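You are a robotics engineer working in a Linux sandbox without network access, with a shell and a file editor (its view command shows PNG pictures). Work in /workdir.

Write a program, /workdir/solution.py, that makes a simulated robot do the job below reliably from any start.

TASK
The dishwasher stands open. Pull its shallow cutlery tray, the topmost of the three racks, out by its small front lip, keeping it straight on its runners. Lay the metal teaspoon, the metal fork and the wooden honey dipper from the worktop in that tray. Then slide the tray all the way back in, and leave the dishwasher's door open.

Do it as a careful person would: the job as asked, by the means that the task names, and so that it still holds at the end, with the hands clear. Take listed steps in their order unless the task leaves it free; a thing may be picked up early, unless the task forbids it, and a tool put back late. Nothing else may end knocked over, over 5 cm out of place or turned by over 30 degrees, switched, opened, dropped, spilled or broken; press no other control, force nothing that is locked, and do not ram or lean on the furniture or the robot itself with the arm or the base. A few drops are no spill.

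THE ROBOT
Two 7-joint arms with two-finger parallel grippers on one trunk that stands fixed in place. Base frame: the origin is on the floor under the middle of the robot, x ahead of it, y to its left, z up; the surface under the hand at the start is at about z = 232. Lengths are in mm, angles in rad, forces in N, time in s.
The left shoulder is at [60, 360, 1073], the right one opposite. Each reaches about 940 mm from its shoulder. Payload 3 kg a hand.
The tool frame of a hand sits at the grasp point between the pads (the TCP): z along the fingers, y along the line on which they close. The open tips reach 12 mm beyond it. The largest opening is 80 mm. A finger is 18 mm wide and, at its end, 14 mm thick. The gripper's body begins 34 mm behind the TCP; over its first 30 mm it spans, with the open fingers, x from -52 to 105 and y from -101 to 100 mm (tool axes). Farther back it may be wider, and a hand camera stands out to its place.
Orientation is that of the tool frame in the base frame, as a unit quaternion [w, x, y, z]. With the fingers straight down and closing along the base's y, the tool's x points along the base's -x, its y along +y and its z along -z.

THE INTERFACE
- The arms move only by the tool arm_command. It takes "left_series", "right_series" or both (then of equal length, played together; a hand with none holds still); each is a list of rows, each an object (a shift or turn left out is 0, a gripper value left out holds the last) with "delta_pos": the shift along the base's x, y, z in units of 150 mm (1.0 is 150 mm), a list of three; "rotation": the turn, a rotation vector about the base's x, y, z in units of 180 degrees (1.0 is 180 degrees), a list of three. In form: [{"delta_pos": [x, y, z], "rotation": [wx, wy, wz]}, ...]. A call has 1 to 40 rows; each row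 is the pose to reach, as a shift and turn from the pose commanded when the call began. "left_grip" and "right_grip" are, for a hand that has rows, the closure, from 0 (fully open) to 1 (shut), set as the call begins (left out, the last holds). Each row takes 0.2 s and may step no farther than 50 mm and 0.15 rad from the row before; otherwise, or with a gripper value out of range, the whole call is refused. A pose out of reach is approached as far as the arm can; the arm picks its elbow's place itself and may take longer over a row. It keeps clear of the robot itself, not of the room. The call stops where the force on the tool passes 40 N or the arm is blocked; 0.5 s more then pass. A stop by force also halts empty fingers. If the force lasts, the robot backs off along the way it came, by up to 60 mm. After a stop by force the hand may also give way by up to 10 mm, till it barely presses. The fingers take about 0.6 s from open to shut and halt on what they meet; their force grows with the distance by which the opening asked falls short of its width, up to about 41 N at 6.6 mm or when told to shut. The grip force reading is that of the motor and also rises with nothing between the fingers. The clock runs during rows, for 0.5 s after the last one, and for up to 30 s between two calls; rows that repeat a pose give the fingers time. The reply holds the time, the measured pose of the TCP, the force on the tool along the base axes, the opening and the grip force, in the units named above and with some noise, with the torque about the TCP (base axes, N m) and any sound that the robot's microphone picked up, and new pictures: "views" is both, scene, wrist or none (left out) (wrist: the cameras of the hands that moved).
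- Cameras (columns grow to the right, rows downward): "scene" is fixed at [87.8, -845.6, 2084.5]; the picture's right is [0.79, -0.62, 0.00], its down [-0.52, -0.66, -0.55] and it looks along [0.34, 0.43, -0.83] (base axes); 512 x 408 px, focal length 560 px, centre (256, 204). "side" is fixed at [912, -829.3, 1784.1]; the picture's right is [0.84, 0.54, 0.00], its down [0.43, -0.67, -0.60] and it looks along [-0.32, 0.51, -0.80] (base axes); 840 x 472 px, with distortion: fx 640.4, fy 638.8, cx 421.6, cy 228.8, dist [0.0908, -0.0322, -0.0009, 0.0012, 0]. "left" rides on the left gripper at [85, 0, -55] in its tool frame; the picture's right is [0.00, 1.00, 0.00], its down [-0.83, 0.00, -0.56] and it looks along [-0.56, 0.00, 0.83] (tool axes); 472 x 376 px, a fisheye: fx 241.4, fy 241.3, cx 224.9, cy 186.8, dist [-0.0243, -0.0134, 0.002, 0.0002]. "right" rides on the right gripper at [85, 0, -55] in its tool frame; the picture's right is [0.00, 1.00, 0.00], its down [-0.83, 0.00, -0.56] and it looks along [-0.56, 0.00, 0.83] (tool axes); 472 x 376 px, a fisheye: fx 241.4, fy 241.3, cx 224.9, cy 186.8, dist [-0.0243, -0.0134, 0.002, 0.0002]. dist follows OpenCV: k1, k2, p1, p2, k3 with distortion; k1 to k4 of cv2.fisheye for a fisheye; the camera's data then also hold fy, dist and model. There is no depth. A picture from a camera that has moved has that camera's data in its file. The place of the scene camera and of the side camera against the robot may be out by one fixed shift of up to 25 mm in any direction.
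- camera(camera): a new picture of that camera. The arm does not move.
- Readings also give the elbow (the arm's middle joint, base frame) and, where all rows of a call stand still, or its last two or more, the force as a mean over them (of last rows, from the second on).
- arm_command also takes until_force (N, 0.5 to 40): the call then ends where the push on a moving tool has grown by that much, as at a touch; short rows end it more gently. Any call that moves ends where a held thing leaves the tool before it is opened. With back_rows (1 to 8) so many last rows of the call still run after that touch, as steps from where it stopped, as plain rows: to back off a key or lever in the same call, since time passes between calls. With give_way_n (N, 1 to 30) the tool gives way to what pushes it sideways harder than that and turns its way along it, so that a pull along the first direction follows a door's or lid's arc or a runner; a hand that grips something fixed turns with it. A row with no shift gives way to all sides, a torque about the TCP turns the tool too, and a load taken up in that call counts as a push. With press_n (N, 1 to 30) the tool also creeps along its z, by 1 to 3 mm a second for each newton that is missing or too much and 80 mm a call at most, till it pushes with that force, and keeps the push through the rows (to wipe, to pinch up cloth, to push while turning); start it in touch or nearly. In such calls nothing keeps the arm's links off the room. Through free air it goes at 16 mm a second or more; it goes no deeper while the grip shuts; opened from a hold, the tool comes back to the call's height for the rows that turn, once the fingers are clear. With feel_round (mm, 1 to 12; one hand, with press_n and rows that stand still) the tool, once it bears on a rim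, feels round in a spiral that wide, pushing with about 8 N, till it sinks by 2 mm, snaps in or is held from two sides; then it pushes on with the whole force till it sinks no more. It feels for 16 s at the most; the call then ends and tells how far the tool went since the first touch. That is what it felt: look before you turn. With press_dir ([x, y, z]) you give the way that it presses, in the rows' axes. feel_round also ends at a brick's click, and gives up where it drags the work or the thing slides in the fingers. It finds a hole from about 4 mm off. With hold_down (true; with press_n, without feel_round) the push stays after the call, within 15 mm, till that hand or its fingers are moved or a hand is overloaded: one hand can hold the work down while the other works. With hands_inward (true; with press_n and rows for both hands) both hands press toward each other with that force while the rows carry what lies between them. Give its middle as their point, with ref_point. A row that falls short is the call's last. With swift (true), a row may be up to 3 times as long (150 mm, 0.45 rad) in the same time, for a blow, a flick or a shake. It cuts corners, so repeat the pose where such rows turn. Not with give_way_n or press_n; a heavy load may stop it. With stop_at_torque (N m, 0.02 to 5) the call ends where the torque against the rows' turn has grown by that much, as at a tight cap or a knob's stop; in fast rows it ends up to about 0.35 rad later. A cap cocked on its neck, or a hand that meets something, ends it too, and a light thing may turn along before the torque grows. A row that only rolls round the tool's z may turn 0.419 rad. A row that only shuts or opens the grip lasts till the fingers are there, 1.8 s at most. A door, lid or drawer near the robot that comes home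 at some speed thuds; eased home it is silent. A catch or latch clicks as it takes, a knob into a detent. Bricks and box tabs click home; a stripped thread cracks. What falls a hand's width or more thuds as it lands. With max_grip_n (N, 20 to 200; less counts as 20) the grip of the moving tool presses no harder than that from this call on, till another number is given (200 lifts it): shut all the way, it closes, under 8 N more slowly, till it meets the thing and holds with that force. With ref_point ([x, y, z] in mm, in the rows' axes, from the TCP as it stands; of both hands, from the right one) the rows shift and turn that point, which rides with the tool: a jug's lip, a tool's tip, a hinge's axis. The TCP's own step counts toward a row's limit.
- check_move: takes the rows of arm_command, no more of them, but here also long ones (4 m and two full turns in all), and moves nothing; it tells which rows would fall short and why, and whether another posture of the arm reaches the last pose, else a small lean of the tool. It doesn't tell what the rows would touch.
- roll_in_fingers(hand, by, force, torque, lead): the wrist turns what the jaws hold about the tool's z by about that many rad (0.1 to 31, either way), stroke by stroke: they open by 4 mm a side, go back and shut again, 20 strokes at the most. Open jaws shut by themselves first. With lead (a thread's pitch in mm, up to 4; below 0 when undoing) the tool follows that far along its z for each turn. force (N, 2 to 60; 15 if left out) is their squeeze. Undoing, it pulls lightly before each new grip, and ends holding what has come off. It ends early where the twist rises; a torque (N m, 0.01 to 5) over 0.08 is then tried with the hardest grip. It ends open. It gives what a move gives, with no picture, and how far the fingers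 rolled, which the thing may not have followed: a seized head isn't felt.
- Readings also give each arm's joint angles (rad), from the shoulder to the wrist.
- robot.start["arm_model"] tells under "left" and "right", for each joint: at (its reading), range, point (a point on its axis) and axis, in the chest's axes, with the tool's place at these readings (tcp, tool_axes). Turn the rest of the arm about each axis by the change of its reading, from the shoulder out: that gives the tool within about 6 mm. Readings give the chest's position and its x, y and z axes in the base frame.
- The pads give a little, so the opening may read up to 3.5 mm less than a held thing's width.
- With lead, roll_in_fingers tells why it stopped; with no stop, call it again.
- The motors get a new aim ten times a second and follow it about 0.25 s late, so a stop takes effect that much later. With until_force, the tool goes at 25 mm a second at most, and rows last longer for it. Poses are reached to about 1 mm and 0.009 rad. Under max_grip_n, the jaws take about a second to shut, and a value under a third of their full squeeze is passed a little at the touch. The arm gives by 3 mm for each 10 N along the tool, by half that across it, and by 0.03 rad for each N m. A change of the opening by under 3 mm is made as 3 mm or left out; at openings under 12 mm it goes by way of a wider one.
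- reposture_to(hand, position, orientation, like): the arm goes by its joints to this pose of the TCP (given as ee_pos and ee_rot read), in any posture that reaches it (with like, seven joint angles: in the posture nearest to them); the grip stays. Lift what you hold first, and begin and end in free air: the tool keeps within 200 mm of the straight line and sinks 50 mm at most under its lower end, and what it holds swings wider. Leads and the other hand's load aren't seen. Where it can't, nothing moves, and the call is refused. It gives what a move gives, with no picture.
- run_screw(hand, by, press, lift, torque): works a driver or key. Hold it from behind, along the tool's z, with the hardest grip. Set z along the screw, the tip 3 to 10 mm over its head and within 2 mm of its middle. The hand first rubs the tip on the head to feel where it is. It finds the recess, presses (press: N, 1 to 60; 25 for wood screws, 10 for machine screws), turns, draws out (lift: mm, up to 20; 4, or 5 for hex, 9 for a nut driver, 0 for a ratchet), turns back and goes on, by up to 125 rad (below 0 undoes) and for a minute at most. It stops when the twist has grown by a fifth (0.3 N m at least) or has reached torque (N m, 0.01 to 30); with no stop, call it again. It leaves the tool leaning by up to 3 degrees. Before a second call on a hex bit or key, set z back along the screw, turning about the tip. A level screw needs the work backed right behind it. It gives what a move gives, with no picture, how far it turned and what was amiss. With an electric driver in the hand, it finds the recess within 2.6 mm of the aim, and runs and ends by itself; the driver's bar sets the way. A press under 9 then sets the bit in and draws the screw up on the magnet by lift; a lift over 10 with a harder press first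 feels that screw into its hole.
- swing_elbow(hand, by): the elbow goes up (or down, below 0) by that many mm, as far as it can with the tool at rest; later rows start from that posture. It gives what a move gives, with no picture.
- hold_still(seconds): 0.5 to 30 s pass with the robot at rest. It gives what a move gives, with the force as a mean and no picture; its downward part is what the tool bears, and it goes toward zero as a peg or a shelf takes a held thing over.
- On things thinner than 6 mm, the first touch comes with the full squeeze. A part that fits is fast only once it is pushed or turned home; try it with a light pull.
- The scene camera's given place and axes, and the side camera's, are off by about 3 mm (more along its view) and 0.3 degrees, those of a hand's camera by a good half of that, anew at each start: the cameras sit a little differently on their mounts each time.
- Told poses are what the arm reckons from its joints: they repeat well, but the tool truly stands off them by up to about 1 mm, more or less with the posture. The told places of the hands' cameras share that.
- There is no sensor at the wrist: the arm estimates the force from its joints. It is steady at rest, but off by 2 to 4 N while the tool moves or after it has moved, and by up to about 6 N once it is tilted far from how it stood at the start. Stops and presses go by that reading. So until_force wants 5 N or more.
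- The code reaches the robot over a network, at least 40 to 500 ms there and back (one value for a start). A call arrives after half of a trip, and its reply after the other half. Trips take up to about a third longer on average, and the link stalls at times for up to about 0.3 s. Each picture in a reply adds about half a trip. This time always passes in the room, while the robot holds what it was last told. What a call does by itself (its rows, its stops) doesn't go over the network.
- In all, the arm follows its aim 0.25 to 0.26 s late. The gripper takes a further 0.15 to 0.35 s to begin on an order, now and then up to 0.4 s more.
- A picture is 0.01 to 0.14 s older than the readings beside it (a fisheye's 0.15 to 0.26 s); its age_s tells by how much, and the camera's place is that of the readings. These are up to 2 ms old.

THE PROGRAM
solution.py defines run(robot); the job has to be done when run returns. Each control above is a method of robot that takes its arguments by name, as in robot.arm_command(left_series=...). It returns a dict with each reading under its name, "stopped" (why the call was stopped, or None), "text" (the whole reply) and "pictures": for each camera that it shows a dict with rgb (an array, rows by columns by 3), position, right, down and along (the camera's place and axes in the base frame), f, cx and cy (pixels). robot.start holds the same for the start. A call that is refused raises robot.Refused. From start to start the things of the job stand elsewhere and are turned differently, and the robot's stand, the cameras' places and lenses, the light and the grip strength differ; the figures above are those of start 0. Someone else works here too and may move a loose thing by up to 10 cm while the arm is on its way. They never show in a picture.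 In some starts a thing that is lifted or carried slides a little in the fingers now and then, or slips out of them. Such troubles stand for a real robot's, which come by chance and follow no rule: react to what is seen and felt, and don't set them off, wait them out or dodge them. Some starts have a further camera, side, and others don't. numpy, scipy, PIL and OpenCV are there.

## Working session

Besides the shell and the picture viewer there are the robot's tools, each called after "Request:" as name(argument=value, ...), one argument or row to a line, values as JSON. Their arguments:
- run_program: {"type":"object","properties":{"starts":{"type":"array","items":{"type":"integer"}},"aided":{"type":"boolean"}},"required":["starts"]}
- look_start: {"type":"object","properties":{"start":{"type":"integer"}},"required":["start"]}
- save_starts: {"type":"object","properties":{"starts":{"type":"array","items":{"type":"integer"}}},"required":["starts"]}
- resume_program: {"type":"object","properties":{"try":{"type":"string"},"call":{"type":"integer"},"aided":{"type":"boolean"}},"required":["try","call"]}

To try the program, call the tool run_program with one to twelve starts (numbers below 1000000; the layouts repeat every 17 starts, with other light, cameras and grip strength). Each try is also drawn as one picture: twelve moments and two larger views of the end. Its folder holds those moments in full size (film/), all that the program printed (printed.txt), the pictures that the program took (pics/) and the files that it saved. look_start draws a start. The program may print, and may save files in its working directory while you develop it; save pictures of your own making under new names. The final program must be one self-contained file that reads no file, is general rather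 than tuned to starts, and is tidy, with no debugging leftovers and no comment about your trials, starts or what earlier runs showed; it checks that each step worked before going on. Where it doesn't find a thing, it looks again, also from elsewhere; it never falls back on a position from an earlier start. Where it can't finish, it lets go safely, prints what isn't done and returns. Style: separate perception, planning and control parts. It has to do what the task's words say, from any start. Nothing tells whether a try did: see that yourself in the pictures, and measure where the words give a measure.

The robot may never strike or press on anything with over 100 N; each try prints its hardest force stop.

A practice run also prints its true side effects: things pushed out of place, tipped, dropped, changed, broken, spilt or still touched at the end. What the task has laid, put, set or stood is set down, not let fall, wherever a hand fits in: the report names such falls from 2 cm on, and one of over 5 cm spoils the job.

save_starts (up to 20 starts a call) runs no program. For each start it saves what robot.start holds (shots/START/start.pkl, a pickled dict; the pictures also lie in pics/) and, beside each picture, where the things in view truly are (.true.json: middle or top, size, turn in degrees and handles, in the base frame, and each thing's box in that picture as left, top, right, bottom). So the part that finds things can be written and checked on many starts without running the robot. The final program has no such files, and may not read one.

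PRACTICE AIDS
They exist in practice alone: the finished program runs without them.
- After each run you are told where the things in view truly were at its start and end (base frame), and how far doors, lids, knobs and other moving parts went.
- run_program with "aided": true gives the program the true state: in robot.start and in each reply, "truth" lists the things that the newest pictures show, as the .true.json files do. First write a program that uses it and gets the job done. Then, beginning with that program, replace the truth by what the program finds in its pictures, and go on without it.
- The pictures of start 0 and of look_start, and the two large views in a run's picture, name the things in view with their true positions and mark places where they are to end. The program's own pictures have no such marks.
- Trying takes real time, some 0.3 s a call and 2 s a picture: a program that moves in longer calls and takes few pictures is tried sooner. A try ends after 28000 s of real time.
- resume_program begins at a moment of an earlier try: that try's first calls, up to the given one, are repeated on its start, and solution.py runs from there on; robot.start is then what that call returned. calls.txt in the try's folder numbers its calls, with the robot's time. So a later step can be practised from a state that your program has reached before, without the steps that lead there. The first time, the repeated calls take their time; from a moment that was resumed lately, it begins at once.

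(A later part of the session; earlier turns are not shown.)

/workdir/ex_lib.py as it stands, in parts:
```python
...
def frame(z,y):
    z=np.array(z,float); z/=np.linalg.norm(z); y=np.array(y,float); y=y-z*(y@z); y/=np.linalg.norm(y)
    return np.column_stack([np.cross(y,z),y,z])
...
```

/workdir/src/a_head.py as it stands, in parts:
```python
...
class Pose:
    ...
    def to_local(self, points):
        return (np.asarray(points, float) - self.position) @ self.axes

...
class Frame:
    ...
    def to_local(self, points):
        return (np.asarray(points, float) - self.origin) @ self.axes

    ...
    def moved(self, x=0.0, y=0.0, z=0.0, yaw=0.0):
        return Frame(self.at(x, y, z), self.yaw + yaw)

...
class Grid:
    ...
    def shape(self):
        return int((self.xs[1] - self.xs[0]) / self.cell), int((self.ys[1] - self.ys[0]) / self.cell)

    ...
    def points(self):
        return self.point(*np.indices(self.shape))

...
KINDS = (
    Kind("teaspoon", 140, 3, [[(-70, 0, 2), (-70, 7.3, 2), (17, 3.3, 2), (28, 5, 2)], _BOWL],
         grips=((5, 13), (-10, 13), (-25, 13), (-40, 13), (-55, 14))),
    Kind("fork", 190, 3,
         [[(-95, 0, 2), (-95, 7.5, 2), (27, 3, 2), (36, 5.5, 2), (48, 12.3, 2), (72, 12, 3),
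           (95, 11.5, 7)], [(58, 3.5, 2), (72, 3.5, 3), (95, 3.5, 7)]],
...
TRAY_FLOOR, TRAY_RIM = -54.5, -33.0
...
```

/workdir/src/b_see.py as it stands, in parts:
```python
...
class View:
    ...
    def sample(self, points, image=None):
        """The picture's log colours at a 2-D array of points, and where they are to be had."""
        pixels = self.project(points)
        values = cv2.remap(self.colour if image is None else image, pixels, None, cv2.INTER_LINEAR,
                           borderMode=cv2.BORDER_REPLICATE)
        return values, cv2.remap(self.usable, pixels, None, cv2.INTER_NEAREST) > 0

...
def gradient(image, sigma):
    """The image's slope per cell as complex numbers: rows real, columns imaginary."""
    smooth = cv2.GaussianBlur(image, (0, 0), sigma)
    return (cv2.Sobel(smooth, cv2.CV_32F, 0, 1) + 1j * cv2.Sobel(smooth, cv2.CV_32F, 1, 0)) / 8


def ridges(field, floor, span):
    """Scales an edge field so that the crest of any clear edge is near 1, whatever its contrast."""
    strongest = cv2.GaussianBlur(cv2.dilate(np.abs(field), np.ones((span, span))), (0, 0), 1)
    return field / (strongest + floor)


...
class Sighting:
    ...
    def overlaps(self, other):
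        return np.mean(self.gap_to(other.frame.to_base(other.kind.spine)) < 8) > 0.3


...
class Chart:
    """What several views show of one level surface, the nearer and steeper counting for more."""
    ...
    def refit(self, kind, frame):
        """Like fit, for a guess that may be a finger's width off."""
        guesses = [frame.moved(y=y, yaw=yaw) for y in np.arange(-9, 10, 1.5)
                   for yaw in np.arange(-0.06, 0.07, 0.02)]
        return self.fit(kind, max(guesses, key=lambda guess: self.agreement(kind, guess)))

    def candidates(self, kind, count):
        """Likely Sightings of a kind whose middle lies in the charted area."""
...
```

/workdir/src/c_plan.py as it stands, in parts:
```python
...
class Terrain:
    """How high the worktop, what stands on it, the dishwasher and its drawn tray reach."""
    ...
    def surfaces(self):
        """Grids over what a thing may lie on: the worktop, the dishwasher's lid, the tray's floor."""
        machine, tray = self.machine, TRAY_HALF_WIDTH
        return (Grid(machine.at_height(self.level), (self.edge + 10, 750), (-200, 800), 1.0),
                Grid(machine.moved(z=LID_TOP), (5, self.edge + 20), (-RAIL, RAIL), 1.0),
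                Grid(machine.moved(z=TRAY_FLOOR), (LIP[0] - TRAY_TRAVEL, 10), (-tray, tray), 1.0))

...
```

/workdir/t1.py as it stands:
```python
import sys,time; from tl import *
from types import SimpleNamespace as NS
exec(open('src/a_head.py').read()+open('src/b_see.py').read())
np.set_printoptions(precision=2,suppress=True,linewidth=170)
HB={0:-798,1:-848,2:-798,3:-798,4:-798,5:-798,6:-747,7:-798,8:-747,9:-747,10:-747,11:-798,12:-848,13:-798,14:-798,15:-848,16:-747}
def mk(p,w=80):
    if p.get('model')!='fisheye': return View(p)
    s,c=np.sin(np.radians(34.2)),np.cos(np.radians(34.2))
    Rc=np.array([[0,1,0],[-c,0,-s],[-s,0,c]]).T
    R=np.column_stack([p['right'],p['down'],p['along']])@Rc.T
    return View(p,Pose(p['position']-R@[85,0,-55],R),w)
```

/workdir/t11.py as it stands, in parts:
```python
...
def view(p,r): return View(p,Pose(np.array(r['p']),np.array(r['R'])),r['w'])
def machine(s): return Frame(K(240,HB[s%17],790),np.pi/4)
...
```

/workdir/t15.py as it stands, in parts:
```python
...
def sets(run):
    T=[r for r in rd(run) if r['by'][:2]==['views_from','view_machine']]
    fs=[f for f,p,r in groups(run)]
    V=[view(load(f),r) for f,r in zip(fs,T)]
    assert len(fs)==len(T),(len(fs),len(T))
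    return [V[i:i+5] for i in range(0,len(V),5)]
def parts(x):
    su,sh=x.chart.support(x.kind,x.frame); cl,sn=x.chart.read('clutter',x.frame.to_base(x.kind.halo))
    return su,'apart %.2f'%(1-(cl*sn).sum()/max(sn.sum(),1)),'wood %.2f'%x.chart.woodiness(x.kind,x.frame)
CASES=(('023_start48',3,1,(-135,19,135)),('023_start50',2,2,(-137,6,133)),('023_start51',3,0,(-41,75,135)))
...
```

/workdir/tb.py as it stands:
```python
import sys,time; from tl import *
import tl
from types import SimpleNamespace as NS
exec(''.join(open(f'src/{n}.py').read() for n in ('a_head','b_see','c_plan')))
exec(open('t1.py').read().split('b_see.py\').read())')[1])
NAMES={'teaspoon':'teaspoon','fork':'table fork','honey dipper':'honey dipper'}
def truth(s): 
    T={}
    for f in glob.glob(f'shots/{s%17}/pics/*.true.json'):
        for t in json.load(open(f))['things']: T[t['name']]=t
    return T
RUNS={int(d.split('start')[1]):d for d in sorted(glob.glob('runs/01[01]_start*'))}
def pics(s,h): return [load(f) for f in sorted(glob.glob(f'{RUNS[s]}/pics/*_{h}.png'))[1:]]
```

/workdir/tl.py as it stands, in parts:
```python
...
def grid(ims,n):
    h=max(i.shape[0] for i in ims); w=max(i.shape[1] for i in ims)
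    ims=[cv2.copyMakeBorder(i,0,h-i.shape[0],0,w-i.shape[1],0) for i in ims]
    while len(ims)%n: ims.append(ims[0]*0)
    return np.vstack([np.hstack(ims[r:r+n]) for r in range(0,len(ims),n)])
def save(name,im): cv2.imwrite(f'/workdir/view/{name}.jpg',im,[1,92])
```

```bash
cd /workdir && cat src/e_job.py; cat mk.sh; cat t15.py; cat t11.py
```

```text
class Tray:
    """Works the cutlery tray by its lip, a bar close under the ceiling of the tub."""
    PITCH = np.radians(20)      # the fingers point up at it, to keep the upper one low
    ENTRY_OPENING = 21.0
    FINGER_TOP = 25.6           # over the TCP, at that pitch and opening

    def __init__(self, arm, machine):
        self.arm, self.machine = arm, machine
        self.shut_pose = self.drawn_pose = None

    @property
    def inward(self):
        return self.machine.axes[:, 0]

    def _porch(self, x):
        """Where the hand tips between pointing down and pointing at the lip."""
        return pointing_in(self.machine, (x, 0, 130), -0.8)

    def _holds_lip(self):
        return self.arm.holding and abs(self.arm.opening - LIP_THICKNESS) < 3

    def _drawn_by(self):
        return (self.shut_pose.position - self.arm.pose.position) @ self.inward

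    def _sight(self):
        """Finds the edge of the opening from level with it and from below."""
        lip = pointing_in(self.machine, LIP, self.PITCH)
        for pose, way in ((pointing_in(self.machine, (-110, 0, 0), 0.0), UP),
                          (lip.advanced(-85), -self.inward)):
            for shift in (0, 15, -15):
                self.arm.go(pose.shifted(self.machine.axes[:, 1] * shift - self.inward * abs(shift)))
                machine = sight_opening(self.arm.look(), self.machine, way)
                if machine:
                    break
            else:
                raise Trouble("the edge of the dishwasher's opening was not seen")
            self.machine = machine

    def _take_lip(self):
        """Feels for the ceiling, slides in just under it and pinches the bar."""
        arm = self.arm
        mouth = pointing_in(self.machine, LIP + [-23, 0, -14], self.PITCH)
        arm.set_opening(self.ENTRY_OPENING)
        if arm.follow(mouth, step=8, until_force=10) or not arm.feel(UP * 26):
            return False
        self.machine = self.machine.at_height(arm.pose.position[2] + self.FINGER_TOP - CEILING)
        for _ in range(3):
            arm.follow(arm.pose.shifted(UP * -2))
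            depth = (arm.pose.position - mouth.position) @ self.inward
            arm.feel(self.inward * (32 - depth), force=8)
            if (arm.pose.position - mouth.position) @ self.inward > 17:
                break
        arm.follow(arm.pose.shifted(self.inward * -2.5 + UP), opening=0)
        arm.set_opening(0)
        return self._holds_lip()

    def _let_go_inside(self):
        self.arm.set_opening(self.ENTRY_OPENING - 2)
        self.arm.go(self.arm.pose.advanced(-85))

    def draw(self):
        arm = self.arm
        arm.go(self._porch(-200))
        for _ in range(3):
            self._sight()
            if self._take_lip():
                break
            self._let_go_inside()
        else:
            raise Trouble("the tray's lip could not be gripped")
        self.shut_pose = arm.pose
        for _ in range(3):
            arm.follow(arm.pose.shifted(self.inward * (self._drawn_by() - TRAY_TRAVEL + 20)),
                       step=22, give_way_n=5)
            if not self._holds_lip() or self._drawn_by() > TRAY_TRAVEL - 30:
                break
        if not self._holds_lip() or self._drawn_by() < TRAY_TRAVEL - 30:
            raise Trouble("the tray did not come out")
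        arm.feel(self.inward * -30, force=12)
        self.drawn_pose = arm.pose
        arm.set_opening(40)
        arm.go(*self._way_round()[::-1], self.overhead)

    @property
    def overhead(self):
        """A pose over the drawn tray."""
        return hand_down(self.machine.at(-240, 40, 220), self.machine.yaw - np.pi / 2)

    def _way_round(self):
        """From over the drawn tray to before its lip."""
        before = self.drawn_pose.advanced(-45)
        return [self._porch(self.machine.to_local(self.drawn_pose.position)[0]),
                before.shifted(UP * 80), before]

    def shut(self):
        """Pushes the tray home; the hand starts overhead."""
        arm = self.arm
        arm.go(*self._way_round(), opening=40)
        for depth in (0, 10, 20):
            arm.follow(self.drawn_pose.shifted(self.inward * depth), opening=40, until_force=10)
            arm.set_opening(0)
            if self._holds_lip():
                break
        else:
            raise Trouble("the tray's lip could not be gripped again")
        arm.follow(self.shut_pose.shifted(self.inward * -25), step=20)
        for force in (12, 25):
            if self._drawn_by() < 30:
                arm.feel(self.inward * (self._drawn_by() + 8), force)
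            if self._drawn_by() < 1.5:
                break
        home = self._holds_lip() and self._drawn_by() < 5
        self._let_go_inside()
        arm.go(self._porch(-200))
        if not home:
            raise Trouble("the tray did not go all the way in")


def sight_again(arm, sighting):
    """Looks from where the hand is whether a thing lies where it is taken to."""
    chart = Chart([arm.look()], Grid(sighting.frame, (-70, 70), (-50, 50), 1.0))
    again = chart.refit(sighting.kind, sighting.frame)
    log('again', again, truth(arm, sighting.kind))  #DEV
    if again.presence < PRESENT:
        raise Trouble(f"the {sighting.kind.name} is not under the hand")
    return again


def pick_up(arm, sighting, grasp):
    """Comes down on a thing from hovering over it, looking twice, and pinches it."""
    name = sighting.kind.name
    for height in (20, -12):
        sighting = sight_again(arm, sighting)
        pose = grasp.pose(sighting.frame)
        if arm.distance_to(pose.at_height(arm.pose.position[2])) > 1.5:
            arm.follow(pose.at_height(arm.pose.position[2]))
        touched = arm.feel(UP * (pose.position[2] + height - arm.pose.position[2]))
        log('down', touched, arm.pose.position[2] - pose.position[2])  #DEV
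        if touched != (height < 0):
            raise Trouble(f"the fingers did not come down beside the {name}")
    arm.set_opening(0)
    log('width', arm.opening)  #DEV
    if abs(arm.opening - grasp.width) > 4:
        raise Trouble(f"the fingers missed the {name}")


def set_down(arm, pose, grasp):
    """Lowers what the hand holds until the fingertips touch, lets go and rises."""
    touched = not arm.follow(pose.shifted(UP * 14), step=15) and arm.feel(UP * -26)
    log('set', touched, arm.pose.position[2] - pose.position[2], arm.opening)  #DEV
    if touched and arm.holding and arm.pose.position[2] > pose.position[2] + 6:
        arm.feel(UP * -14, force=12)
    if not (touched and arm.holding):
        raise Trouble("the thing was not set down")
    arm.set_opening(grasp.opening - 4)
    arm.go(pose.shifted(UP * HOVER), step=20)


# ======================================================================================= job

class Job:
    PASSING_COST = 3.5      # in the units of best_grasp
    ATTEMPTS = 20

    def __init__(self, robot):
        self.robot = robot
        self.left, self.right = Arm(robot, "left"), Arm(robot, "right")
        self.at_work = self.left
        self.tray = self.terrain = self.bare_views = None
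        self.sightings, self.laid, self.in_vain = {}, {}, []
        self.standard = 0.26    # the score that a close look has to give; it drops as the search goes on
        self.failures = {(arm, kind): [] for arm in (self.left, self.right) for kind in KINDS}

    # ---- moving about

    def park(self, arm):
        rest = (self.tray.overhead if arm is self.right
                else hand_down(arm.reach.shoulder + [360, 60, 70], 0.0))
        arm.retire(rest, WORKTOP_HEIGHT + CRUISE)

    def travel(self, arm, goal, **options):
        """Sends a hand somewhere, once the other is out of its way."""
        if arm is not self.at_work:
            self.park(self.at_work)
            self.at_work = arm
        arm.travel(goal, WORKTOP_HEIGHT + CRUISE, **options)

    def views_from(self, arm, poses):
        views = []
        for pose in poses:
            self.travel(arm, pose, opening=0)
            views.append(arm.look())
        return views

    # ---- finding

    def find_dishwasher(self):
        hands = {arm.side: arm.pose for arm in (self.left, self.right)}
        views = [View(picture, hands.get(name))
                 for name, picture in self.robot.start["pictures"].items()]
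        for guess in spot_dishwasher(views)[:6]:
            pose = hand_down(guess.at(-90, 40, 280), guess.yaw)
            if not self.right.reach.allows(pose):
                continue
            self.travel(self.right, pose)
            view = self.right.look()
            for machine in spot_dishwasher([view])[:1]:
                if np.linalg.norm(machine.origin - guess.origin) < 130:
                    self.tray = Tray(self.right, align_dishwasher(view, machine))
                    return
        raise Trouble("the dishwasher was not found")

    @property
    def missing(self):
        return [kind for kind in KINDS if kind not in self.sightings and kind not in self.laid]

    def others(self, kind):
        return [other for other in (self.sightings | self.laid).values() if other.kind is not kind]

    def note(self, charts, standard):
        """Takes note of the missing things that these charts show at least so well."""
        def credit(sighting):
            if sighting.score < standard or any(map(sighting.overlaps, self.others(sighting.kind))):
                return 0
            doubts = sum(other.kind is sighting.kind and other.overlaps(sighting)
                         for other in self.in_vain)
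            score = sighting.score * 0.88 ** doubts
            return score * (score >= standard)

        found = identify(charts, self.missing, cache(credit))
        self.sightings.update({sighting.kind: sighting for sighting in found})
        for sighting in found:  #DEV
            log('seen', sighting)  #DEV
        return found

    def survey(self, shift):
        """Looks over the worktop with the left hand, and more closely at what is doubtful."""
        machine = self.tray.machine
        views = self.views_from(self.left, survey_lookouts(self.left.reach, machine, shift))
        clouds = worktop_clouds(views, machine)
        if not self.terrain:
            level = worktop_level(clouds)
            if level is None:
                return
            self.terrain = Terrain(machine, level, worktop_edge(views, machine.at_height(level)))
        self.terrain.add(clouds)
        log('survey', len(views), self.terrain.level, self.terrain.edge)  #DEV
        for sighting in self.note([Chart(views, self.terrain.surfaces[0])], LIKELY):
            if sighting.score < SURE:
                del self.sightings[sighting.kind]
                self.look_about(sighting.frame.origin)
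                if sighting.kind in self.missing:
                    self.in_vain.append(sighting)

    def look_about(self, place):
        """Looks closely at all surfaces round a place, with the hand that reaches it better."""
        arm = max((self.left, self.right), key=lambda arm: arm.reach.slack(hand_down(place, 0.0)))
        log('about', arm.side, self.tray.machine.to_local(place).round())  #DEV
        views = self.views_from(arm, close_lookouts(arm.reach, self.terrain, place))
        self.terrain.add(worktop_clouds(views, self.tray.machine))
        area = self.terrain.surfaces[0].around(place, 200)
        if min(area.shape) > 0:
            self.note([Chart(views, area)], self.standard)

    def view_machine(self):
        return self.views_from(self.right, machine_lookouts(self.tray.machine))

    def search_machine(self):
        """Looks for what has come to lie on the dishwasher or in its tray since they were bare."""
        views = self.view_machine()
        log('about machine')  #DEV
        self.note([Chart(views, area, self.bare_views) for area in self.terrain.surfaces[1:]],
                  self.standard)

    def searches(self):
        """Yields after each of a series of looks that go round all places, from new angles each time."""
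        for self.standard, shift in ((self.standard, 0), (0.22, 40), (LIKELY, -30)):
            self.survey(shift)
            yield
            if self.terrain:
                self.search_machine()
                yield
                for x, y in ((330, 130), (450, 350), (450, 650)):
                    self.look_about(self.tray.machine.at(x + shift, y + shift))
                    yield

    # ---- loading

    def next_move(self):
        """The (arm, Sighting, Grasp) that is easiest now, or None. Forgets what is out of reach."""
        moves = []
        for kind, sighting in list(self.sightings.items()):
            options = []
            for arm, extra in ((self.right, 0), (self.left, self.PASSING_COST)):
                cost, grasp = best_grasp(arm.reach, self.terrain, sighting, self.others(kind),
                                         self.failures[arm, kind])
                if grasp and (arm is self.right or sighting.frame.origin[2] > self.terrain.level - 30):
                    options.append((cost + extra, arm, sighting, grasp))
            if not options:
                log('out of reach', sighting)  #DEV
                self.in_vain.append(self.sightings.pop(kind))
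            moves += options
        if moves:  #DEV
            cost, *move = min(moves, key=lambda move: move[0])  #DEV
            log('move', cost, move[0].side, move[1].kind.name, move[2])  #DEV
        return min(moves, key=lambda move: move[0])[1:] if moves else None

    def places_for(self, arm, sighting):
        if arm is self.right:
            return [tray_place(self.tray.machine, self.others(sighting.kind))]
        machine, edge = self.tray.machine, self.terrain.edge
        lookout = hand_down(machine.at_height(self.terrain.level).at(edge + 100, 480, 220), machine.yaw)
        chart = Chart(self.views_from(arm, [arm.reach.drawn_in(lookout, 20)]), self.terrain.surfaces[0])
        return passing_places(self.right.reach, self.terrain, chart, sighting)

    def transfer(self, arm, sighting, grasp):
        """Takes a thing to the tray with the right hand, or toward it with the left."""
        kind, pose, hold = sighting.kind, grasp.pose(sighting.frame), replace(grasp, skew=0.0)
        places = (best_turn(arm.reach, hold, pose, place) for place in self.places_for(arm, sighting))
        place = next(filter(None, places), None)
        if place is None:
            raise Trouble(f"there is no room to lay the {kind.name}")
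        hover = self.terrain.hug([pose], grasp.load(kind), HOVER)[0]
        self.travel(arm, arm.reach.drawn_in(hover, 10), opening=grasp.opening)
        pick_up(arm, sighting, grasp)
        goal = hold.pose(place)
        path = carry_path(arm.reach, self.terrain, arm.pose, goal, hold.load(kind))
        path = inject(self, arm, kind, path)  #DEV
        stopped = arm.follow(*path, step=32)
        log('carried', stopped, arm.opening)  #DEV
        if stopped or not arm.holding:
            raise Trouble(f"the {kind.name} did not arrive")
        set_down(arm, goal, hold)
        lying = sight_again(arm, replace(sighting, frame=place))
        (self.laid if arm is self.right else self.sightings)[kind] = lying

    def attempt(self, arm, sighting, grasp):
        """A transfer; if it goes wrong, the hand lets go and the thing is looked for."""
        del self.sightings[sighting.kind]
        try:
            self.transfer(arm, sighting, grasp)
        except Trouble as trouble:  #DEV
            log('TROUBLE', trouble, 'hand', arm.pose.position.round())  #DEV
            self.failures[arm, sighting.kind].append(grasp)
            self.in_vain.append(sighting)
            arm.let_go()
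            place = arm.pose.position
            self.park(arm)
            if self.tray.machine.to_local(place)[0] > self.terrain.edge - 30:
                self.look_about(place)
            if sighting.kind in self.missing:
                self.search_machine()
            log('truth', truth(self.at_work, sighting.kind))  #DEV
        self.park(self.at_work)

    def load_tray(self):
        self.park(self.right)
        self.bare_views = self.view_machine()
        searches, attempts = self.searches(), 0
        while len(self.laid) < len(KINDS) and attempts < self.ATTEMPTS:
            move = self.next_move()
            if move:
                attempts += 1
                self.attempt(*move)
            elif next(searches, "exhausted"):
                break

    def shut_tray(self):
        self.travel(self.right, self.tray.overhead)
        self.park(self.right)
        self.tray.shut()


def run(robot):
    job = Job(robot)
    try:
        job.find_dishwasher()
        job.tray.draw()
        job.load_tray()
        job.shut_tray()
    except (Trouble, robot.Refused) as trouble:
        print(f"Stopped, as {trouble}. Not done: sliding the tray in.")
        job.at_work.let_go()
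    for kind in KINDS:
        if kind not in job.laid:
            print(f"Not done: laying the {kind.name} in the tray.")


def log(*items):
    def text(item):
        if isinstance(item, Sighting):
            o = item.frame.origin
            return f"{item.kind.name} {o[0]:.0f},{o[1]:.0f},{o[2]:.0f} {np.degrees(wrap(item.frame.yaw)):.0f} s{item.score:.2f} p{item.presence:.2f}"
        if isinstance(item, Grasp):
            return f"u{item.x} f{item.flip:.0f} l{np.degrees(item.lean):.0f} k{np.degrees(item.skew):.0f}"
        if isinstance(item, (float, np.floating)):
            return f"{item:.1f}"
        return str(item)[:110]
    line = " ".join(map(text, items))
    open("log.txt", "a").write(line + "\n")


def truth(arm, kind):
    return [(t['centre'], t['yaw'], t['tilt']) for t in arm.reply.get('truth', []) if kind.name in t['name']]


def trace(arm):
    import sys
    f, names = sys._getframe(3), []
    while f and len(names) < 3:
        names.append(f.f_code.co_name); f = f.f_back
    r = arm.reply
    import json
    open("trace.txt", "a").write(json.dumps(dict(side=arm.side, t=r['t'], q=list(arm._read("joint angles")), elbow=list(arm._read("elbow")),
        p=list(arm.pose.position), R=arm.pose.axes.tolist(), f=list(arm._read('ft_force')), w=arm.opening, stop=r['stopped'], by=names,
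        head=r['text'][:r['text'].find('t: ')][:300])) + "\n")


DROPS = []


def inject(job, arm, kind, path):
    done = job.__dict__.setdefault('dropped', [])
    if not DROPS or arm is job.left or kind in done:
        return path
    x = DROPS[(3 * (int(job.robot.start['right_ee_pos'][0]) % DROP_MOD) + len(done)) % len(DROPS)]
    done.append(kind)
    cut = [pose for pose in path if job.tray.machine.to_local(pose.position)[0] > x]
    arm.follow(*cut, step=32)
    arm.set_opening(35); arm.set_opening(0)
    log('TROUBLE drop', kind.name, job.tray.machine.to_local(arm.pose.position).round())
    return [arm.pose]
#!/bin/bash
# usage: mk.sh [extra files]
cd /workdir
{ for f in src/a_head.py src/b_see.py src/c_plan.py src/d_control.py "$@"; do python -c "import sys;print(open('$f').read().rstrip()+'\n\n')"; done; } | python -c "import sys;print(sys.stdin.read().rstrip())" > solution.py
from t11 import *
def groups(run):
    L=[(f,p,r) for f,p,r in looks(run) if r['by'][0]=='views_from' and r['by'][1]=='view_machine']
    return L
def sets(run):
    T=[r for r in rd(run) if r['by'][:2]==['views_from','view_machine']]
    fs=[f for f,p,r in groups(run)]
    V=[view(load(f),r) for f,r in zip(fs,T)]
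    assert len(fs)==len(T),(len(fs),len(T))
    return [V[i:i+5] for i in range(0,len(V),5)]
def parts(x):
    su,sh=x.chart.support(x.kind,x.frame); cl,sn=x.chart.read('clutter',x.frame.to_base(x.kind.halo))
    return su,'apart %.2f'%(1-(cl*sn).sum()/max(sn.sum(),1)),'wood %.2f'%x.chart.woodiness(x.kind,x.frame)
CASES=(('023_start48',3,1,(-135,19,135)),('023_start50',2,2,(-137,6,133)),('023_start51',3,0,(-41,75,135)))
if __name__=='__main__':
  ims=[]
  for run,n,ki,T in CASES:
    s=int(run.split('start')[1]); M=machine(s); te=Terrain(M,897.,247.); S=sets(run)
    g=te.surfaces[2]; ch=Chart(S[n],g,S[0]); fr=M.moved(T[0],T[1],TRAY_FLOOR,np.radians(T[2]-45))
    x=ch.refit(KINDS[ki],fr); print(run,'%.2f'%x.score,*parts(x))
    w=replace(g,xs=(-280,20),ys=(-150,190)); P=w.points()
    v=S[n][1]; col=np.exp(v.sample(P)[0])-16; d=v.sample(P)[0]-S[0][1].sample(P)[0]
    e,_=ch.read('edges',P)
    ims+=[np.hstack([gam(np.clip(col,0,255).astype('u1'))[:,:,::-1],np.clip(128+d*150,0,255).astype('u1')[:,:,::-1],cv2.cvtColor((np.clip(np.abs(e),0,1)*255).astype('u1'),cv2.COLOR_GRAY2BGR)])]
  save('a',np.vstack(ims))
from tb import *
from tr import rd
def looks(run):
    """groups of pictures taken by views_from"""
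    T=[r for r in rd(run) if r['by'][0]!='x']
    out=[]
    for f in sorted(glob.glob(f'runs/{run}/pics/*.png')):
        if os.path.basename(f).startswith('000'): continue
        p=load(f); side='left' if 'left' in f else 'right'
        best=min((r for r in T if r['side']==side),key=lambda r:np.linalg.norm(np.array(r['p'])+np.array(r['R'])@[85,0,-55]-p['position'])+(0 if r['by'][0] in('views_from','sight_again','_sight','find_dishwasher') else .5))
        out.append((f,p,best))
    return out
def view(p,r): return View(p,Pose(np.array(r['p']),np.array(r['R'])),r['w'])
def machine(s): return Frame(K(240,HB[s%17],790),np.pi/4)
if __name__=='__main__':
    ims=[]
    for run in ('021_start41','021_start44','021_start47'):
        L=[(f,p,r) for f,p,r in looks(run) if r['by'][1]=='look_about' and r['side']=='right'][-4:]
        s=int(run.split('start')[1]); te=Terrain(machine(s),897.,247.)
        views=[view(p,r) for f,p,r in L]
        ims.append(gam(cv2.imread(L[1][0]),.7))
        for g in te.surfaces:
            ch=Chart(views,g.around(machine(s).at(130,200),280))
            for k in KINDS:
                c=sorted(ch.candidates(k,12),key=lambda c:-c.score)[:2]
                print(run,int(ch.level),k.name[:5],[(machine(s).to_local(x.frame.origin)[:2].round().tolist(),round(float(x.score),2),round(float(x.presence),2)) for x in c if x.score>.08])
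    save('a',tl.grid(ims,3))
```

```bash
cd /workdir && ./mk.sh src/e_job.py && cat tb.py lk.py && python t15.py && ls runs | tail -20
```

```text
import sys,time; from tl import *
import tl
from types import SimpleNamespace as NS
exec(''.join(open(f'src/{n}.py').read() for n in ('a_head','b_see','c_plan')))
exec(open('t1.py').read().split('b_see.py\').read())')[1])
NAMES={'teaspoon':'teaspoon','fork':'table fork','honey dipper':'honey dipper'}
def truth(s): 
    T={}
    for f in glob.glob(f'shots/{s%17}/pics/*.true.json'):
        for t in json.load(open(f))['things']: T[t['name']]=t
    return T
RUNS={int(d.split('start')[1]):d for d in sorted(glob.glob('runs/01[01]_start*'))}
def pics(s,h): return [load(f) for f in sorted(glob.glob(f'{RUNS[s]}/pics/*_{h}.png'))[1:]]
from tb import *
def near(run,h,xy,zmax=1100,r=130):
    out=[]
    for f in sorted(glob.glob(f'runs/{run}/pics/*_{h}.png')):
        c=json.load(open(f.replace('.png','.json'))); p=np.array(c['position'])
        if np.linalg.norm(p[:2]-xy)<r and p[2]<zmax: out.append(f)
    return out
def show(fs,n=3):
    ims=[]
    for f in fs:
        im=gam(cv2.imread(f),.7); cv2.putText(im,f[5:].replace('/pics',''),(0,12),0,.45,(0,255,255)); ims.append(im)
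    save('a',tl.grid(ims,n))
023_start48 0.15 [0.26 0.3  0.2  0.16] apart 0.62 wood 0.00
023_start50 0.19 [0.01 0.1  0.07 0.12] apart 0.59 wood 1.00
023_start51 0.19 [0.27 0.12 0.22 0.3 ] apart 0.75 wood 0.00
015_start42
016_start35
016_start36
016_start41
016_start49
017_start41
018_start41
019_start41
020_start41
021_start41
021_start43
021_start44
021_start45
021_start46
021_start47
022_start48
022_start50
023_start48
023_start50
023_start51
```

View /workdir/view/a.jpg

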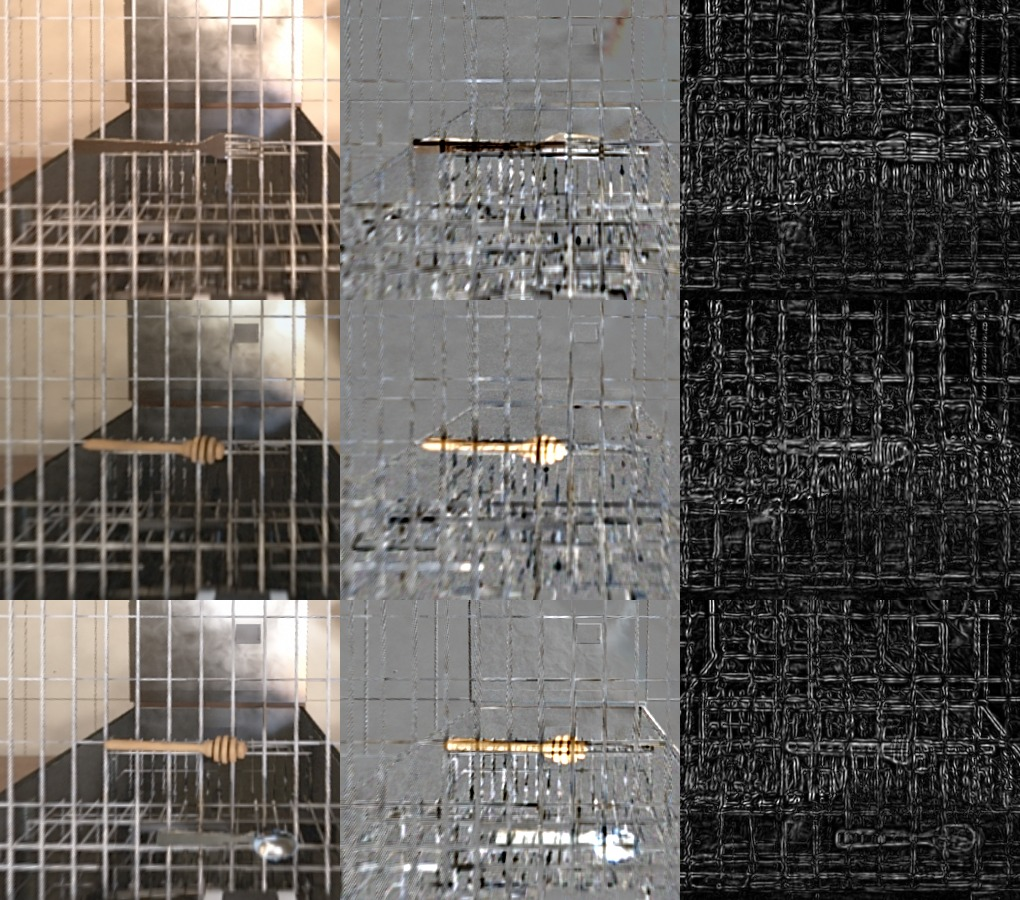

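```bash
cd /workdir && cat > t16.py <<'EOF'
from t15 import *
import copy
def changed(view, earlier, mode):
    v=copy.copy(view)
    e=earlier.colour
    if 'f' in mode:
        a,b=[np.clip((x.grey-2.7)*85,0,255).astype('u1') for x in (view,earlier)]
        warp=np.eye(2,3,dtype=np.float32)
        try:
            _,warp=cv2.findTransformECC(view.grey,earlier.grey,warp,cv2.MOTION_AFFINE,(3,30,1e-4),view.usable,3)
        except cv2.error as ex: print('ecc fail')
        e=cv2.warpAffine(e,warp,e.shape[1::-1],flags=cv2.INTER_LINEAR|cv2.WARP_INVERSE_MAP,borderMode=cv2.BORDER_REPLICATE)
    if 'c' in mode:
        k=cv2.getStructuringElement(cv2.MORPH_CROSS,(3,3))
        e=np.clip(view.colour,cv2.erode(e,k),cv2.dilate(e,k))
    if 'h' in mode:
        k=cv2.getStructuringElement(cv2.MORPH_CROSS,(3,3))
        e=np.clip(view.colour,(e+cv2.erode(e,k))/2,(e+cv2.dilate(e,k))/2)
    v.colour=view.colour-e
    if 's' in mode:
        m=np.linalg.norm(v.colour,axis=-1,keepdims=True)
        v.colour=v.colour*np.clip((m-0.08)/(m+1e-6),0,1)
    return v
if __name__=='__main__':
  ims=[]
  for run,n,ki,T in CASES:
    s=int(run.split('start')[1]); M=machine(s); te=Terrain(M,897.,247.); S=sets(run)
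    row=[]
    for mode in ('','f','c','h','fh','fhs'):
        V=[changed(a,b,mode) for a,b in zip(S[n],S[0])]
        g=te.surfaces[2]; ch=Chart(V,g); fr=M.moved(T[0],T[1],TRAY_FLOOR,np.radians(T[2]-45))
        x=ch.refit(KINDS[ki],fr); print(run,mode,'%.2f'%x.score,*parts(x))
        w=replace(g,xs=(-200,20),ys=(-150,190)); P=w.points()
        if mode in('f','c','fhs'): row.append(np.clip(128+V[1].sample(P)[0]*150,0,255).astype('u1')[:,:,::-1])
    ims.append(np.hstack(row))
  save('a',np.vstack(ims))
EOF
python t16.py
```

```text
023_start48  0.19 [0.19 0.39 0.15 0.24] apart 0.68 wood 0.00
023_start48 f 0.16 [0.29 0.31 0.23 0.15] apart 0.65 wood 0.00
023_start48 c 0.16 [0.11 0.38 0.11 0.19] apart 0.72 wood 0.00
023_start48 h 0.17 [0.24 0.38 0.14 0.22] apart 0.65 wood 0.00
023_start48 fh 0.18 [0.32 0.32 0.24 0.15] apart 0.70 wood 0.00
023_start48 fhs 0.19 [0.27 0.37 0.28 0.14] apart 0.78 wood 0.00
023_start50  0.18 [0.19 0.14 0.17 0.2 ] apart 0.64 wood 1.00
023_start50 f 0.19 [0.06 0.09 0.13 0.12] apart 0.60 wood 1.00
023_start50 c 0.22 [0.1  0.07 0.1  0.18] apart 0.72 wood 1.00
023_start50 h 0.18 [0.25 0.12 0.17 0.21] apart 0.63 wood 1.00
023_start50 fh 0.19 [0.31 0.12 0.15 0.23] apart 0.68 wood 1.00
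023_start50 fhs 0.23 [0.11 0.07 0.12 0.13] apart 0.74 wood 1.00
023_start51  0.19 [0.27 0.11 0.22 0.28] apart 0.75 wood 0.00
023_start51 f 0.20 [0.3  0.14 0.22 0.31] apart 0.77 wood 0.00
023_start51 c 0.24 [0.27 0.16 0.23 0.3 ] apart 0.89 wood 0.00
023_start51 h 0.22 [0.27 0.13 0.23 0.3 ] apart 0.81 wood 0.00
023_start51 fh 0.22 [0.29 0.15 0.24 0.3 ] apart 0.82 wood 0.00
023_start51 fhs 0.23 [0.27 0.15 0.22 0.3 ] apart 0.87 wood 0.00
```

View /workdir/view/a.jpg

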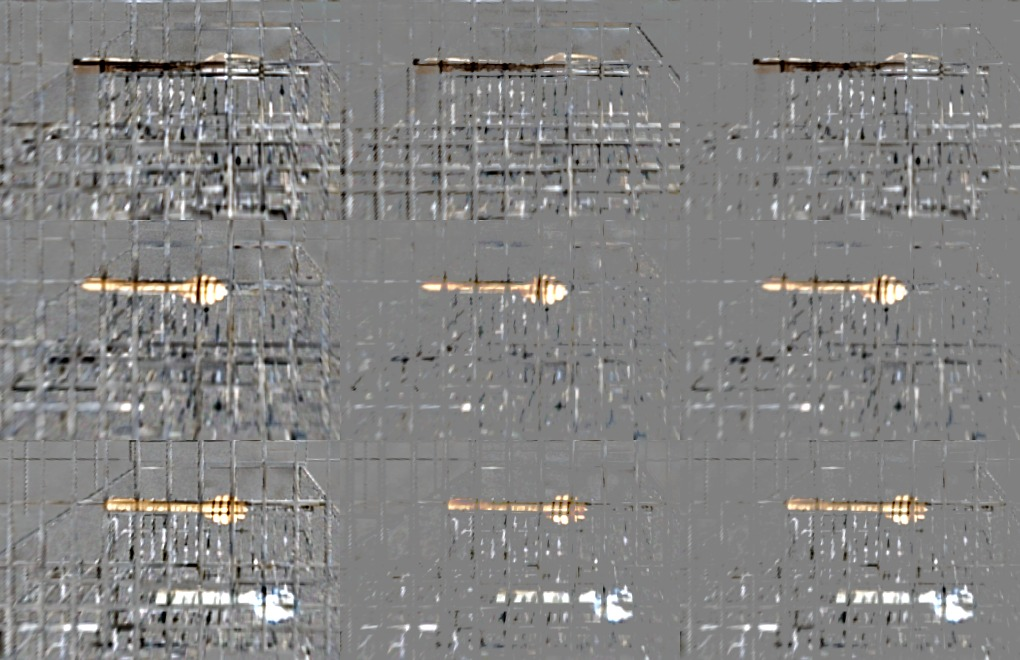

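```bash
cd /workdir && cat > t17.py <<'EOF'
from t16 import *
import tb
class O2(Overhead):
    MODE=0
    def __init__(self, view, area, earlier=None):
        super().__init__(view, area, earlier)
        if not O2.MODE: return
        points=self.grid.points()
        colour,seen=view.sample(points); old=earlier.sample(points)[0]
        d=colour-old
        if O2.MODE==1:
            d=cv2.medianBlur(d,5)
            tensor=(gradient(d,1.2)**2).mean(-1)
            self.edges=ridges(tensor,0.04**2,7)
        if O2.MODE==2:
            m=np.tanh(np.abs(d).max(-1)/0.3)
            m=cv2.medianBlur(m,5)
            tensor=gradient(m,1.2)**2
            self.edges=ridges(tensor,0.06**2,7)
        if O2.MODE==3:
            d=cv2.GaussianBlur(d,(0,0),1.5)
            tensor=(gradient(d,1.2)**2).mean(-1)
            self.edges=ridges(tensor,0.03**2,9)
        self.clutter=np.tanh(np.abs(tensor)/(0.06**2))
tb.Overhead=O2
for run,n,ki,T in CASES:
    s=int(run.split('start')[1]); M=machine(s); te=Terrain(M,897.,247.); S=sets(run)
    for mode in (0,1,2,3):
      O2.MODE=mode
      for sel in (slice(0,2),slice(0,5)):
        g=te.surfaces[2]; ch=Chart(S[n][sel],g,S[0][sel])
        c=sorted(ch.candidates(KINDS[ki],12),key=lambda c:-c.score)[:3]
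        print(run,T[:2],mode,sel.stop,[(M.to_local(x.frame.origin)[:2].round().tolist(),round(float(x.score),2)) for x in c],*parts(c[0]))
EOF
python t17.py
```

```text
023_start48 (-135, 19) 0 2 [([-134.0, 17.0], 0.15), ([-309.0, -120.0], 0.12), ([-136.0, 121.0], 0.11)] [0.25 0.36 0.25 0.12] apart 0.63 wood 0.00
023_start48 (-135, 19) 0 5 [([-134.0, 17.0], 0.14), ([-309.0, -120.0], 0.12), ([-136.0, 121.0], 0.11)] [0.25 0.36 0.25 0.12] apart 0.62 wood 0.00
023_start48 (-135, 19) 1 2 [([-136.0, 10.0], 0.2), ([-137.0, -14.0], 0.17), ([-136.0, 147.0], 0.11)] [0.22 0.38 0.27 0.18] apart 0.76 wood 0.00
023_start48 (-135, 19) 1 5 [([-136.0, 10.0], 0.2), ([-137.0, -14.0], 0.17), ([-136.0, 147.0], 0.11)] [0.22 0.38 0.27 0.18] apart 0.76 wood 0.00
023_start48 (-135, 19) 2 2 [([-138.0, 16.0], 0.14), ([-332.0, 100.0], 0.09), ([-244.0, -118.0], 0.08)] [0.05 0.34 0.06 0.21] apart 0.57 wood 0.00
023_start48 (-135, 19) 2 5 [([-138.0, 16.0], 0.14), ([-0.0, 123.0], 0.1), ([-313.0, -116.0], 0.09)] [0.05 0.34 0.06 0.21] apart 0.57 wood 0.00
023_start48 (-135, 19) 3 2 [([-136.0, 10.0], 0.2), ([-136.0, -9.0], 0.18), ([-328.0, 109.0], 0.12)] [0.22 0.38 0.25 0.22] apart 0.74 wood 0.00
023_start48 (-135, 19) 3 5 [([-136.0, 10.0], 0.2), ([-136.0, -9.0], 0.18), ([-328.0, 109.0], 0.12)] [0.22 0.38 0.25 0.22] apart 0.74 wood 0.00
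023_start50 (-137, 6) 0 2 [([-137.0, 4.0], 0.18), ([-369.0, -147.0], 0.12), ([-369.0, -174.0], 0.08)] [0.08 0.09 0.12 0.12] apart 0.59 wood 1.00
023_start50 (-137, 6) 0 5 [([-137.0, 4.0], 0.18), ([-369.0, -147.0], 0.12), ([-369.0, -174.0], 0.08)] [0.08 0.09 0.12 0.12] apart 0.59 wood 1.00
023_start50 (-137, 6) 1 2 [([-137.0, 7.0], 0.24), ([-139.0, -26.0], 0.08), ([-9.0, 99.0], 0.03)] [0.08 0.13 0.12 0.18] apart 0.69 wood 1.00
023_start50 (-137, 6) 1 5 [([-137.0, 7.0], 0.24), ([-139.0, -26.0], 0.08), ([-138.0, -65.0], 0.05)] [0.08 0.13 0.12 0.18] apart 0.69 wood 1.00
023_start50 (-137, 6) 2 2 [([-364.0, -121.0], 0.08), ([-361.0, -190.0], 0.07), ([-361.0, -163.0], 0.06)] [0.27 0.3  0.21 0.  ] apart 0.81 wood 0.50
023_start50 (-137, 6) 2 5 [([-364.0, -121.0], 0.08), ([-361.0, -190.0], 0.07), ([-361.0, -163.0], 0.06)] [0.27 0.3  0.21 0.  ] apart 0.81 wood 0.50
023_start50 (-137, 6) 3 2 [([-136.0, 7.0], 0.25), ([-139.0, -26.0], 0.09), ([-9.0, 99.0], 0.03)] [0.11 0.13 0.14 0.18] apart 0.68 wood 1.00
023_start50 (-137, 6) 3 5 [([-136.0, 7.0], 0.25), ([-139.0, -26.0], 0.09), ([-138.0, -65.0], 0.06)] [0.11 0.13 0.14 0.18] apart 0.69 wood 1.00
023_start51 (-41, 75) 0 2 [([7.0, 112.0], 0.1), ([-302.0, -112.0], 0.09), ([-52.0, 112.0], 0.08)] [0.19 0.24 0.29 0.1 ] apart 0.51 wood 0.00
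023_start51 (-41, 75) 0 5 [([-41.0, 76.0], 0.18), ([-302.0, -112.0], 0.09), ([-321.0, 184.0], 0.08)] [0.28 0.13 0.22 0.31] apart 0.75 wood 0.00
023_start51 (-41, 75) 1 2 [([6.0, 113.0], 0.09), ([-43.0, 77.0], 0.09), ([-26.0, 100.0], 0.09)] [0.15 0.2  0.25 0.08] apart 0.57 wood 0.00
023_start51 (-41, 75) 1 5 [([-41.0, 76.0], 0.23), ([-273.0, -120.0], 0.06), ([-256.0, -120.0], 0.06)] [0.27 0.15 0.25 0.34] apart 0.88 wood 0.00
023_start51 (-41, 75) 2 2 [([-246.0, -116.0], 0.07), ([-76.0, -40.0], 0.07), ([-258.0, -233.0], 0.07)] [0.53 0.05 0.11 0.03] apart 0.77 wood 0.00
023_start51 (-41, 75) 2 5 [([-41.0, 76.0], 0.26), ([-246.0, -116.0], 0.07), ([-258.0, -233.0], 0.07)] [0.38 0.25 0.31 0.46] apart 0.76 wood 0.00
023_start51 (-41, 75) 3 2 [([-291.0, -118.0], 0.11), ([-44.0, 77.0], 0.1), ([5.0, 113.0], 0.09)] [ 0.17  0.35  0.17 -0.03] apart 0.97 wood 0.00
023_start51 (-41, 75) 3 5 [([-41.0, 76.0], 0.24), ([-291.0, -118.0], 0.11), ([-201.0, -130.0], 0.1)] [0.25 0.15 0.26 0.34] apart 0.88 wood 0.00
```

```bash
cd /workdir && cat > t18.py <<'EOF'
from t16 import *
import tb,sys
from multiprocessing import Pool
class O2(Overhead):
    MODE=0
    def __init__(self, view, area, earlier=None):
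        super().__init__(view, area, earlier)
        if not O2.MODE: return
        points=self.grid.points()
        colour,seen=view.sample(points); old=earlier.sample(points)[0]
        d=colour-old
        tensor=(gradient(d,{1:1.5,2:1.9}[O2.MODE])**2).mean(-1)
        self.edges=ridges(tensor,0.025**2,7)
        self.clutter=np.tanh(np.abs(tensor)/(0.06**2))
tb.Overhead=O2
def job(a):
    run,n=a; out=[]
    s=int(run.split('start')[1]); M=machine(s); te=Terrain(M,897.,247.); S=sets(run)
    for mode in (0,1,2):
      O2.MODE=mode
      for gi in (1,2):
        ch=Chart(S[n],te.surfaces[gi],S[0]); l=[]
        for k in KINDS:
            c=sorted(ch.candidates(k,12),key=lambda c:-c.score)
            c=[x for i,x in enumerate(c) if not any(x.overlaps(y) for y in c[:i])][:2]
            l+=[f'{k.name[0]}{M.to_local(x.frame.origin)[0]:.0f},{M.to_local(x.frame.origin)[1]:.0f}:{x.score:.2f}' for x in c if x.score>.1]
        out.append(f'{run[4:]} {n} m{mode} {"lid " if gi==1 else "tray"} '+' '.join(l))
    return '\n'.join(sorted(out,key=lambda l:l.split()[3]))
J=[(run,n) for run in ('023_start48','023_start50','023_start51') for n in range(1,min(4,len(sets(run))))]
with Pool(4) as p:
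    for o in p.map(job,J): print(o)
EOF
nproc; python t18.py; grep -h "drop\|truth" runs/023_start{48,50,51}/log.txt
```

```text
2
start48 1 m0 lid  f27,-52:0.15 f27,151:0.14 h153,151:0.48
start48 1 m1 lid  t152,154:0.11 t28,-116:0.11 f27,-53:0.14 f27,151:0.12 h153,151:0.60
start48 1 m2 lid  t152,154:0.13 f125,156:0.12 f29,-111:0.11 h153,151:0.63
start48 1 m0 tray t-365,106:0.15 f-365,84:0.19 f-309,-118:0.11
start48 1 m1 tray t-316,206:0.14 t-72,-216:0.11 f-365,84:0.17 f-1,93:0.11
start48 1 m2 tray t-316,209:0.15 t-182,-15:0.11 f-365,84:0.13 f-354,154:0.11
start48 2 m0 lid  f184,133:0.13 f30,-116:0.13 h154,151:0.48
start48 2 m1 lid  t152,154:0.11 f127,154:0.12 h154,151:0.60
start48 2 m2 lid  t152,154:0.13 f127,154:0.13 h154,151:0.62
start48 2 m0 tray t-321,198:0.11 f-313,238:0.13 f-11,76:0.11
start48 2 m1 tray t-312,230:0.11 f-313,237:0.14 f-10,-14:0.11
start48 2 m2 tray t-325,179:0.15 t-7,151:0.11 f-317,240:0.14 f-11,65:0.11
start48 3 m0 lid  t31,11:0.12 f30,-3:0.15 h153,151:0.48
start48 3 m1 lid  t152,154:0.11 t24,25:0.11 f30,-3:0.13 f128,154:0.11 h154,151:0.60
start48 3 m2 lid  t152,154:0.13 f31,13:0.13 f128,154:0.13 h154,151:0.63
start48 3 m0 tray t-135,44:0.12 t-306,-120:0.11 f-134,17:0.14 f-309,-120:0.12
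start48 3 m1 tray t-135,44:0.15 t-3,101:0.13 f-136,13:0.19 f-314,-117:0.19
start48 3 m2 tray t-138,37:0.15 t-4,108:0.12 f-136,12:0.22 f-313,-117:0.16
start50 1 m0 lid  t138,160:0.37 t28,211:0.12 f30,-118:0.15 f25,21:0.14
start50 1 m1 lid  t138,160:0.47 f33,146:0.14 f127,189:0.12
start50 1 m2 lid  t138,160:0.51 f135,168:0.16 f33,143:0.13
start50 1 m0 tray t-365,105:0.15 f-365,69:0.22 f-1,144:0.12
start50 1 m1 tray t-364,83:0.11 f-365,68:0.15 f-1,147:0.13
start50 1 m2 tray t-158,164:0.11 t-158,-132:0.11 f-1,148:0.13 f-365,68:0.12
start50 2 m0 lid  t138,160:0.35 t30,-141:0.16 f29,-42:0.14 f126,188:0.11
start50 2 m1 lid  t139,160:0.45 t31,-136:0.13 f29,-42:0.14 f127,189:0.13
start50 2 m2 lid  t139,160:0.49 f135,169:0.15 f36,115:0.12
start50 2 m0 tray t-369,110:0.12 t-371,-151:0.10 f-361,99:0.12 f-1,124:0.11 h-137,4:0.18 h-369,-147:0.12
start50 2 m1 tray t-259,114:0.14 t-75,75:0.10 f-1,127:0.11 h-136,7:0.24
start50 2 m2 tray t-75,75:0.11 f-1,127:0.11 h-138,8:0.26
start51 1 m0 lid  t240,101:0.12 t121,266:0.11 f189,186:0.32 f27,-88:0.13
start51 1 m1 lid  t189,187:0.20 f188,185:0.41 f29,-25:0.11
start51 1 m2 lid  t189,188:0.22 t121,267:0.11 f188,186:0.41
start51 1 m0 tray t-327,174:0.15 f-365,159:0.17 f-259,-112:0.12
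start51 1 m1 tray t-327,174:0.16 f-364,125:0.18 f-261,-112:0.11
start51 1 m2 tray t-331,178:0.14 t-133,183:0.14 f-361,96:0.17 f-332,177:0.12
start51 2 m0 lid  f188,186:0.30 f151,230:0.12 h72,111:0.58
start51 2 m1 lid  t188,190:0.13 t120,267:0.10 f188,186:0.38 f167,261:0.11 h72,111:0.71
start51 2 m2 lid  t188,187:0.22 t74,110:0.11 f188,186:0.38 f166,260:0.13 h72,111:0.74
start51 2 m0 tray t-209,-112:0.12 f-365,72:0.19 f-307,-113:0.18
start51 2 m1 tray t-321,-112:0.12 f-306,-113:0.17 f-362,98:0.13
start51 2 m2 tray t-361,87:0.10 t-267,-116:0.10 f-360,95:0.15 f-215,-127:0.13
start51 3 m0 lid  t25,-143:0.11 f190,186:0.31 f25,-111:0.15
start51 3 m1 lid  t186,193:0.11 f190,186:0.37 f26,-106:0.15
start51 3 m2 lid  t190,186:0.17 t120,267:0.11 f188,186:0.38 f206,138:0.13
start51 3 m0 tray t-41,76:0.18 f-356,91:0.13 f-280,-113:0.12 h-139,26:0.13
start51 3 m1 tray t-41,76:0.23 h-139,26:0.17
start51 3 m2 tray t-41,76:0.26 t-291,-118:0.13 f-215,-127:0.13 h-138,26:0.22
TROUBLE drop honey dipper [130. 162.  61.]
truth [([731.0, -178.0, 804.0], -160.0, 36)]
truth [([772.0, 25.0, 901.0], 3.0, 0)]
TROUBLE drop teaspoon [212. 228. 152.]
truth [([745.0, -28.0, 901.0], -9.0, 0)]
TROUBLE drop fork [-134.   16.   26.]
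truth [([625.0, -476.0, 739.0], 135.0, 0)]
truth [([625.0, -476.0, 739.0], 135.0, 0)]
truth [([625.0, -476.0, 739.0], 135.0, 0)]
truth [([625.0, -476.0, 739.0], 135.0, 0)]
truth [([740.0, 114.0, 901.0], -106.0, 0)]
TROUBLE drop teaspoon [138. 170. 105.]
truth [([682.0, -147.0, 797.0], -46.0, 0)]
TROUBLE drop fork [362. 428. 160.]
truth [([662.0, 211.0, 901.0], 45.0, 0)]
truth [([618.0, 170.0, 901.0], 42.0, 0)]
TROUBLE drop honey dipper [-135.   14.   15.]
truth [([597.0, -451.0, 747.0], 133.0, 18)]
TROUBLE drop fork [197. 215. 151.]
truth [([737.0, -131.0, 796.0], 168.0, 178)]
TROUBLE drop honey dipper [ 74. 121.  61.]
truth [([708.0, -267.0, 805.0], 132.0, 18)]
TROUBLE drop teaspoon [-41.  80.  61.]
truth [([652.0, -370.0, 739.0], 135.0, 0)]
truth [([737.0, -131.0, 796.0], 168.0, 178)]
truth [([652.0, -370.0, 739.0], 135.0, 0)]
truth [([652.0, -370.0, 739.0], 135.0, 0)]
```

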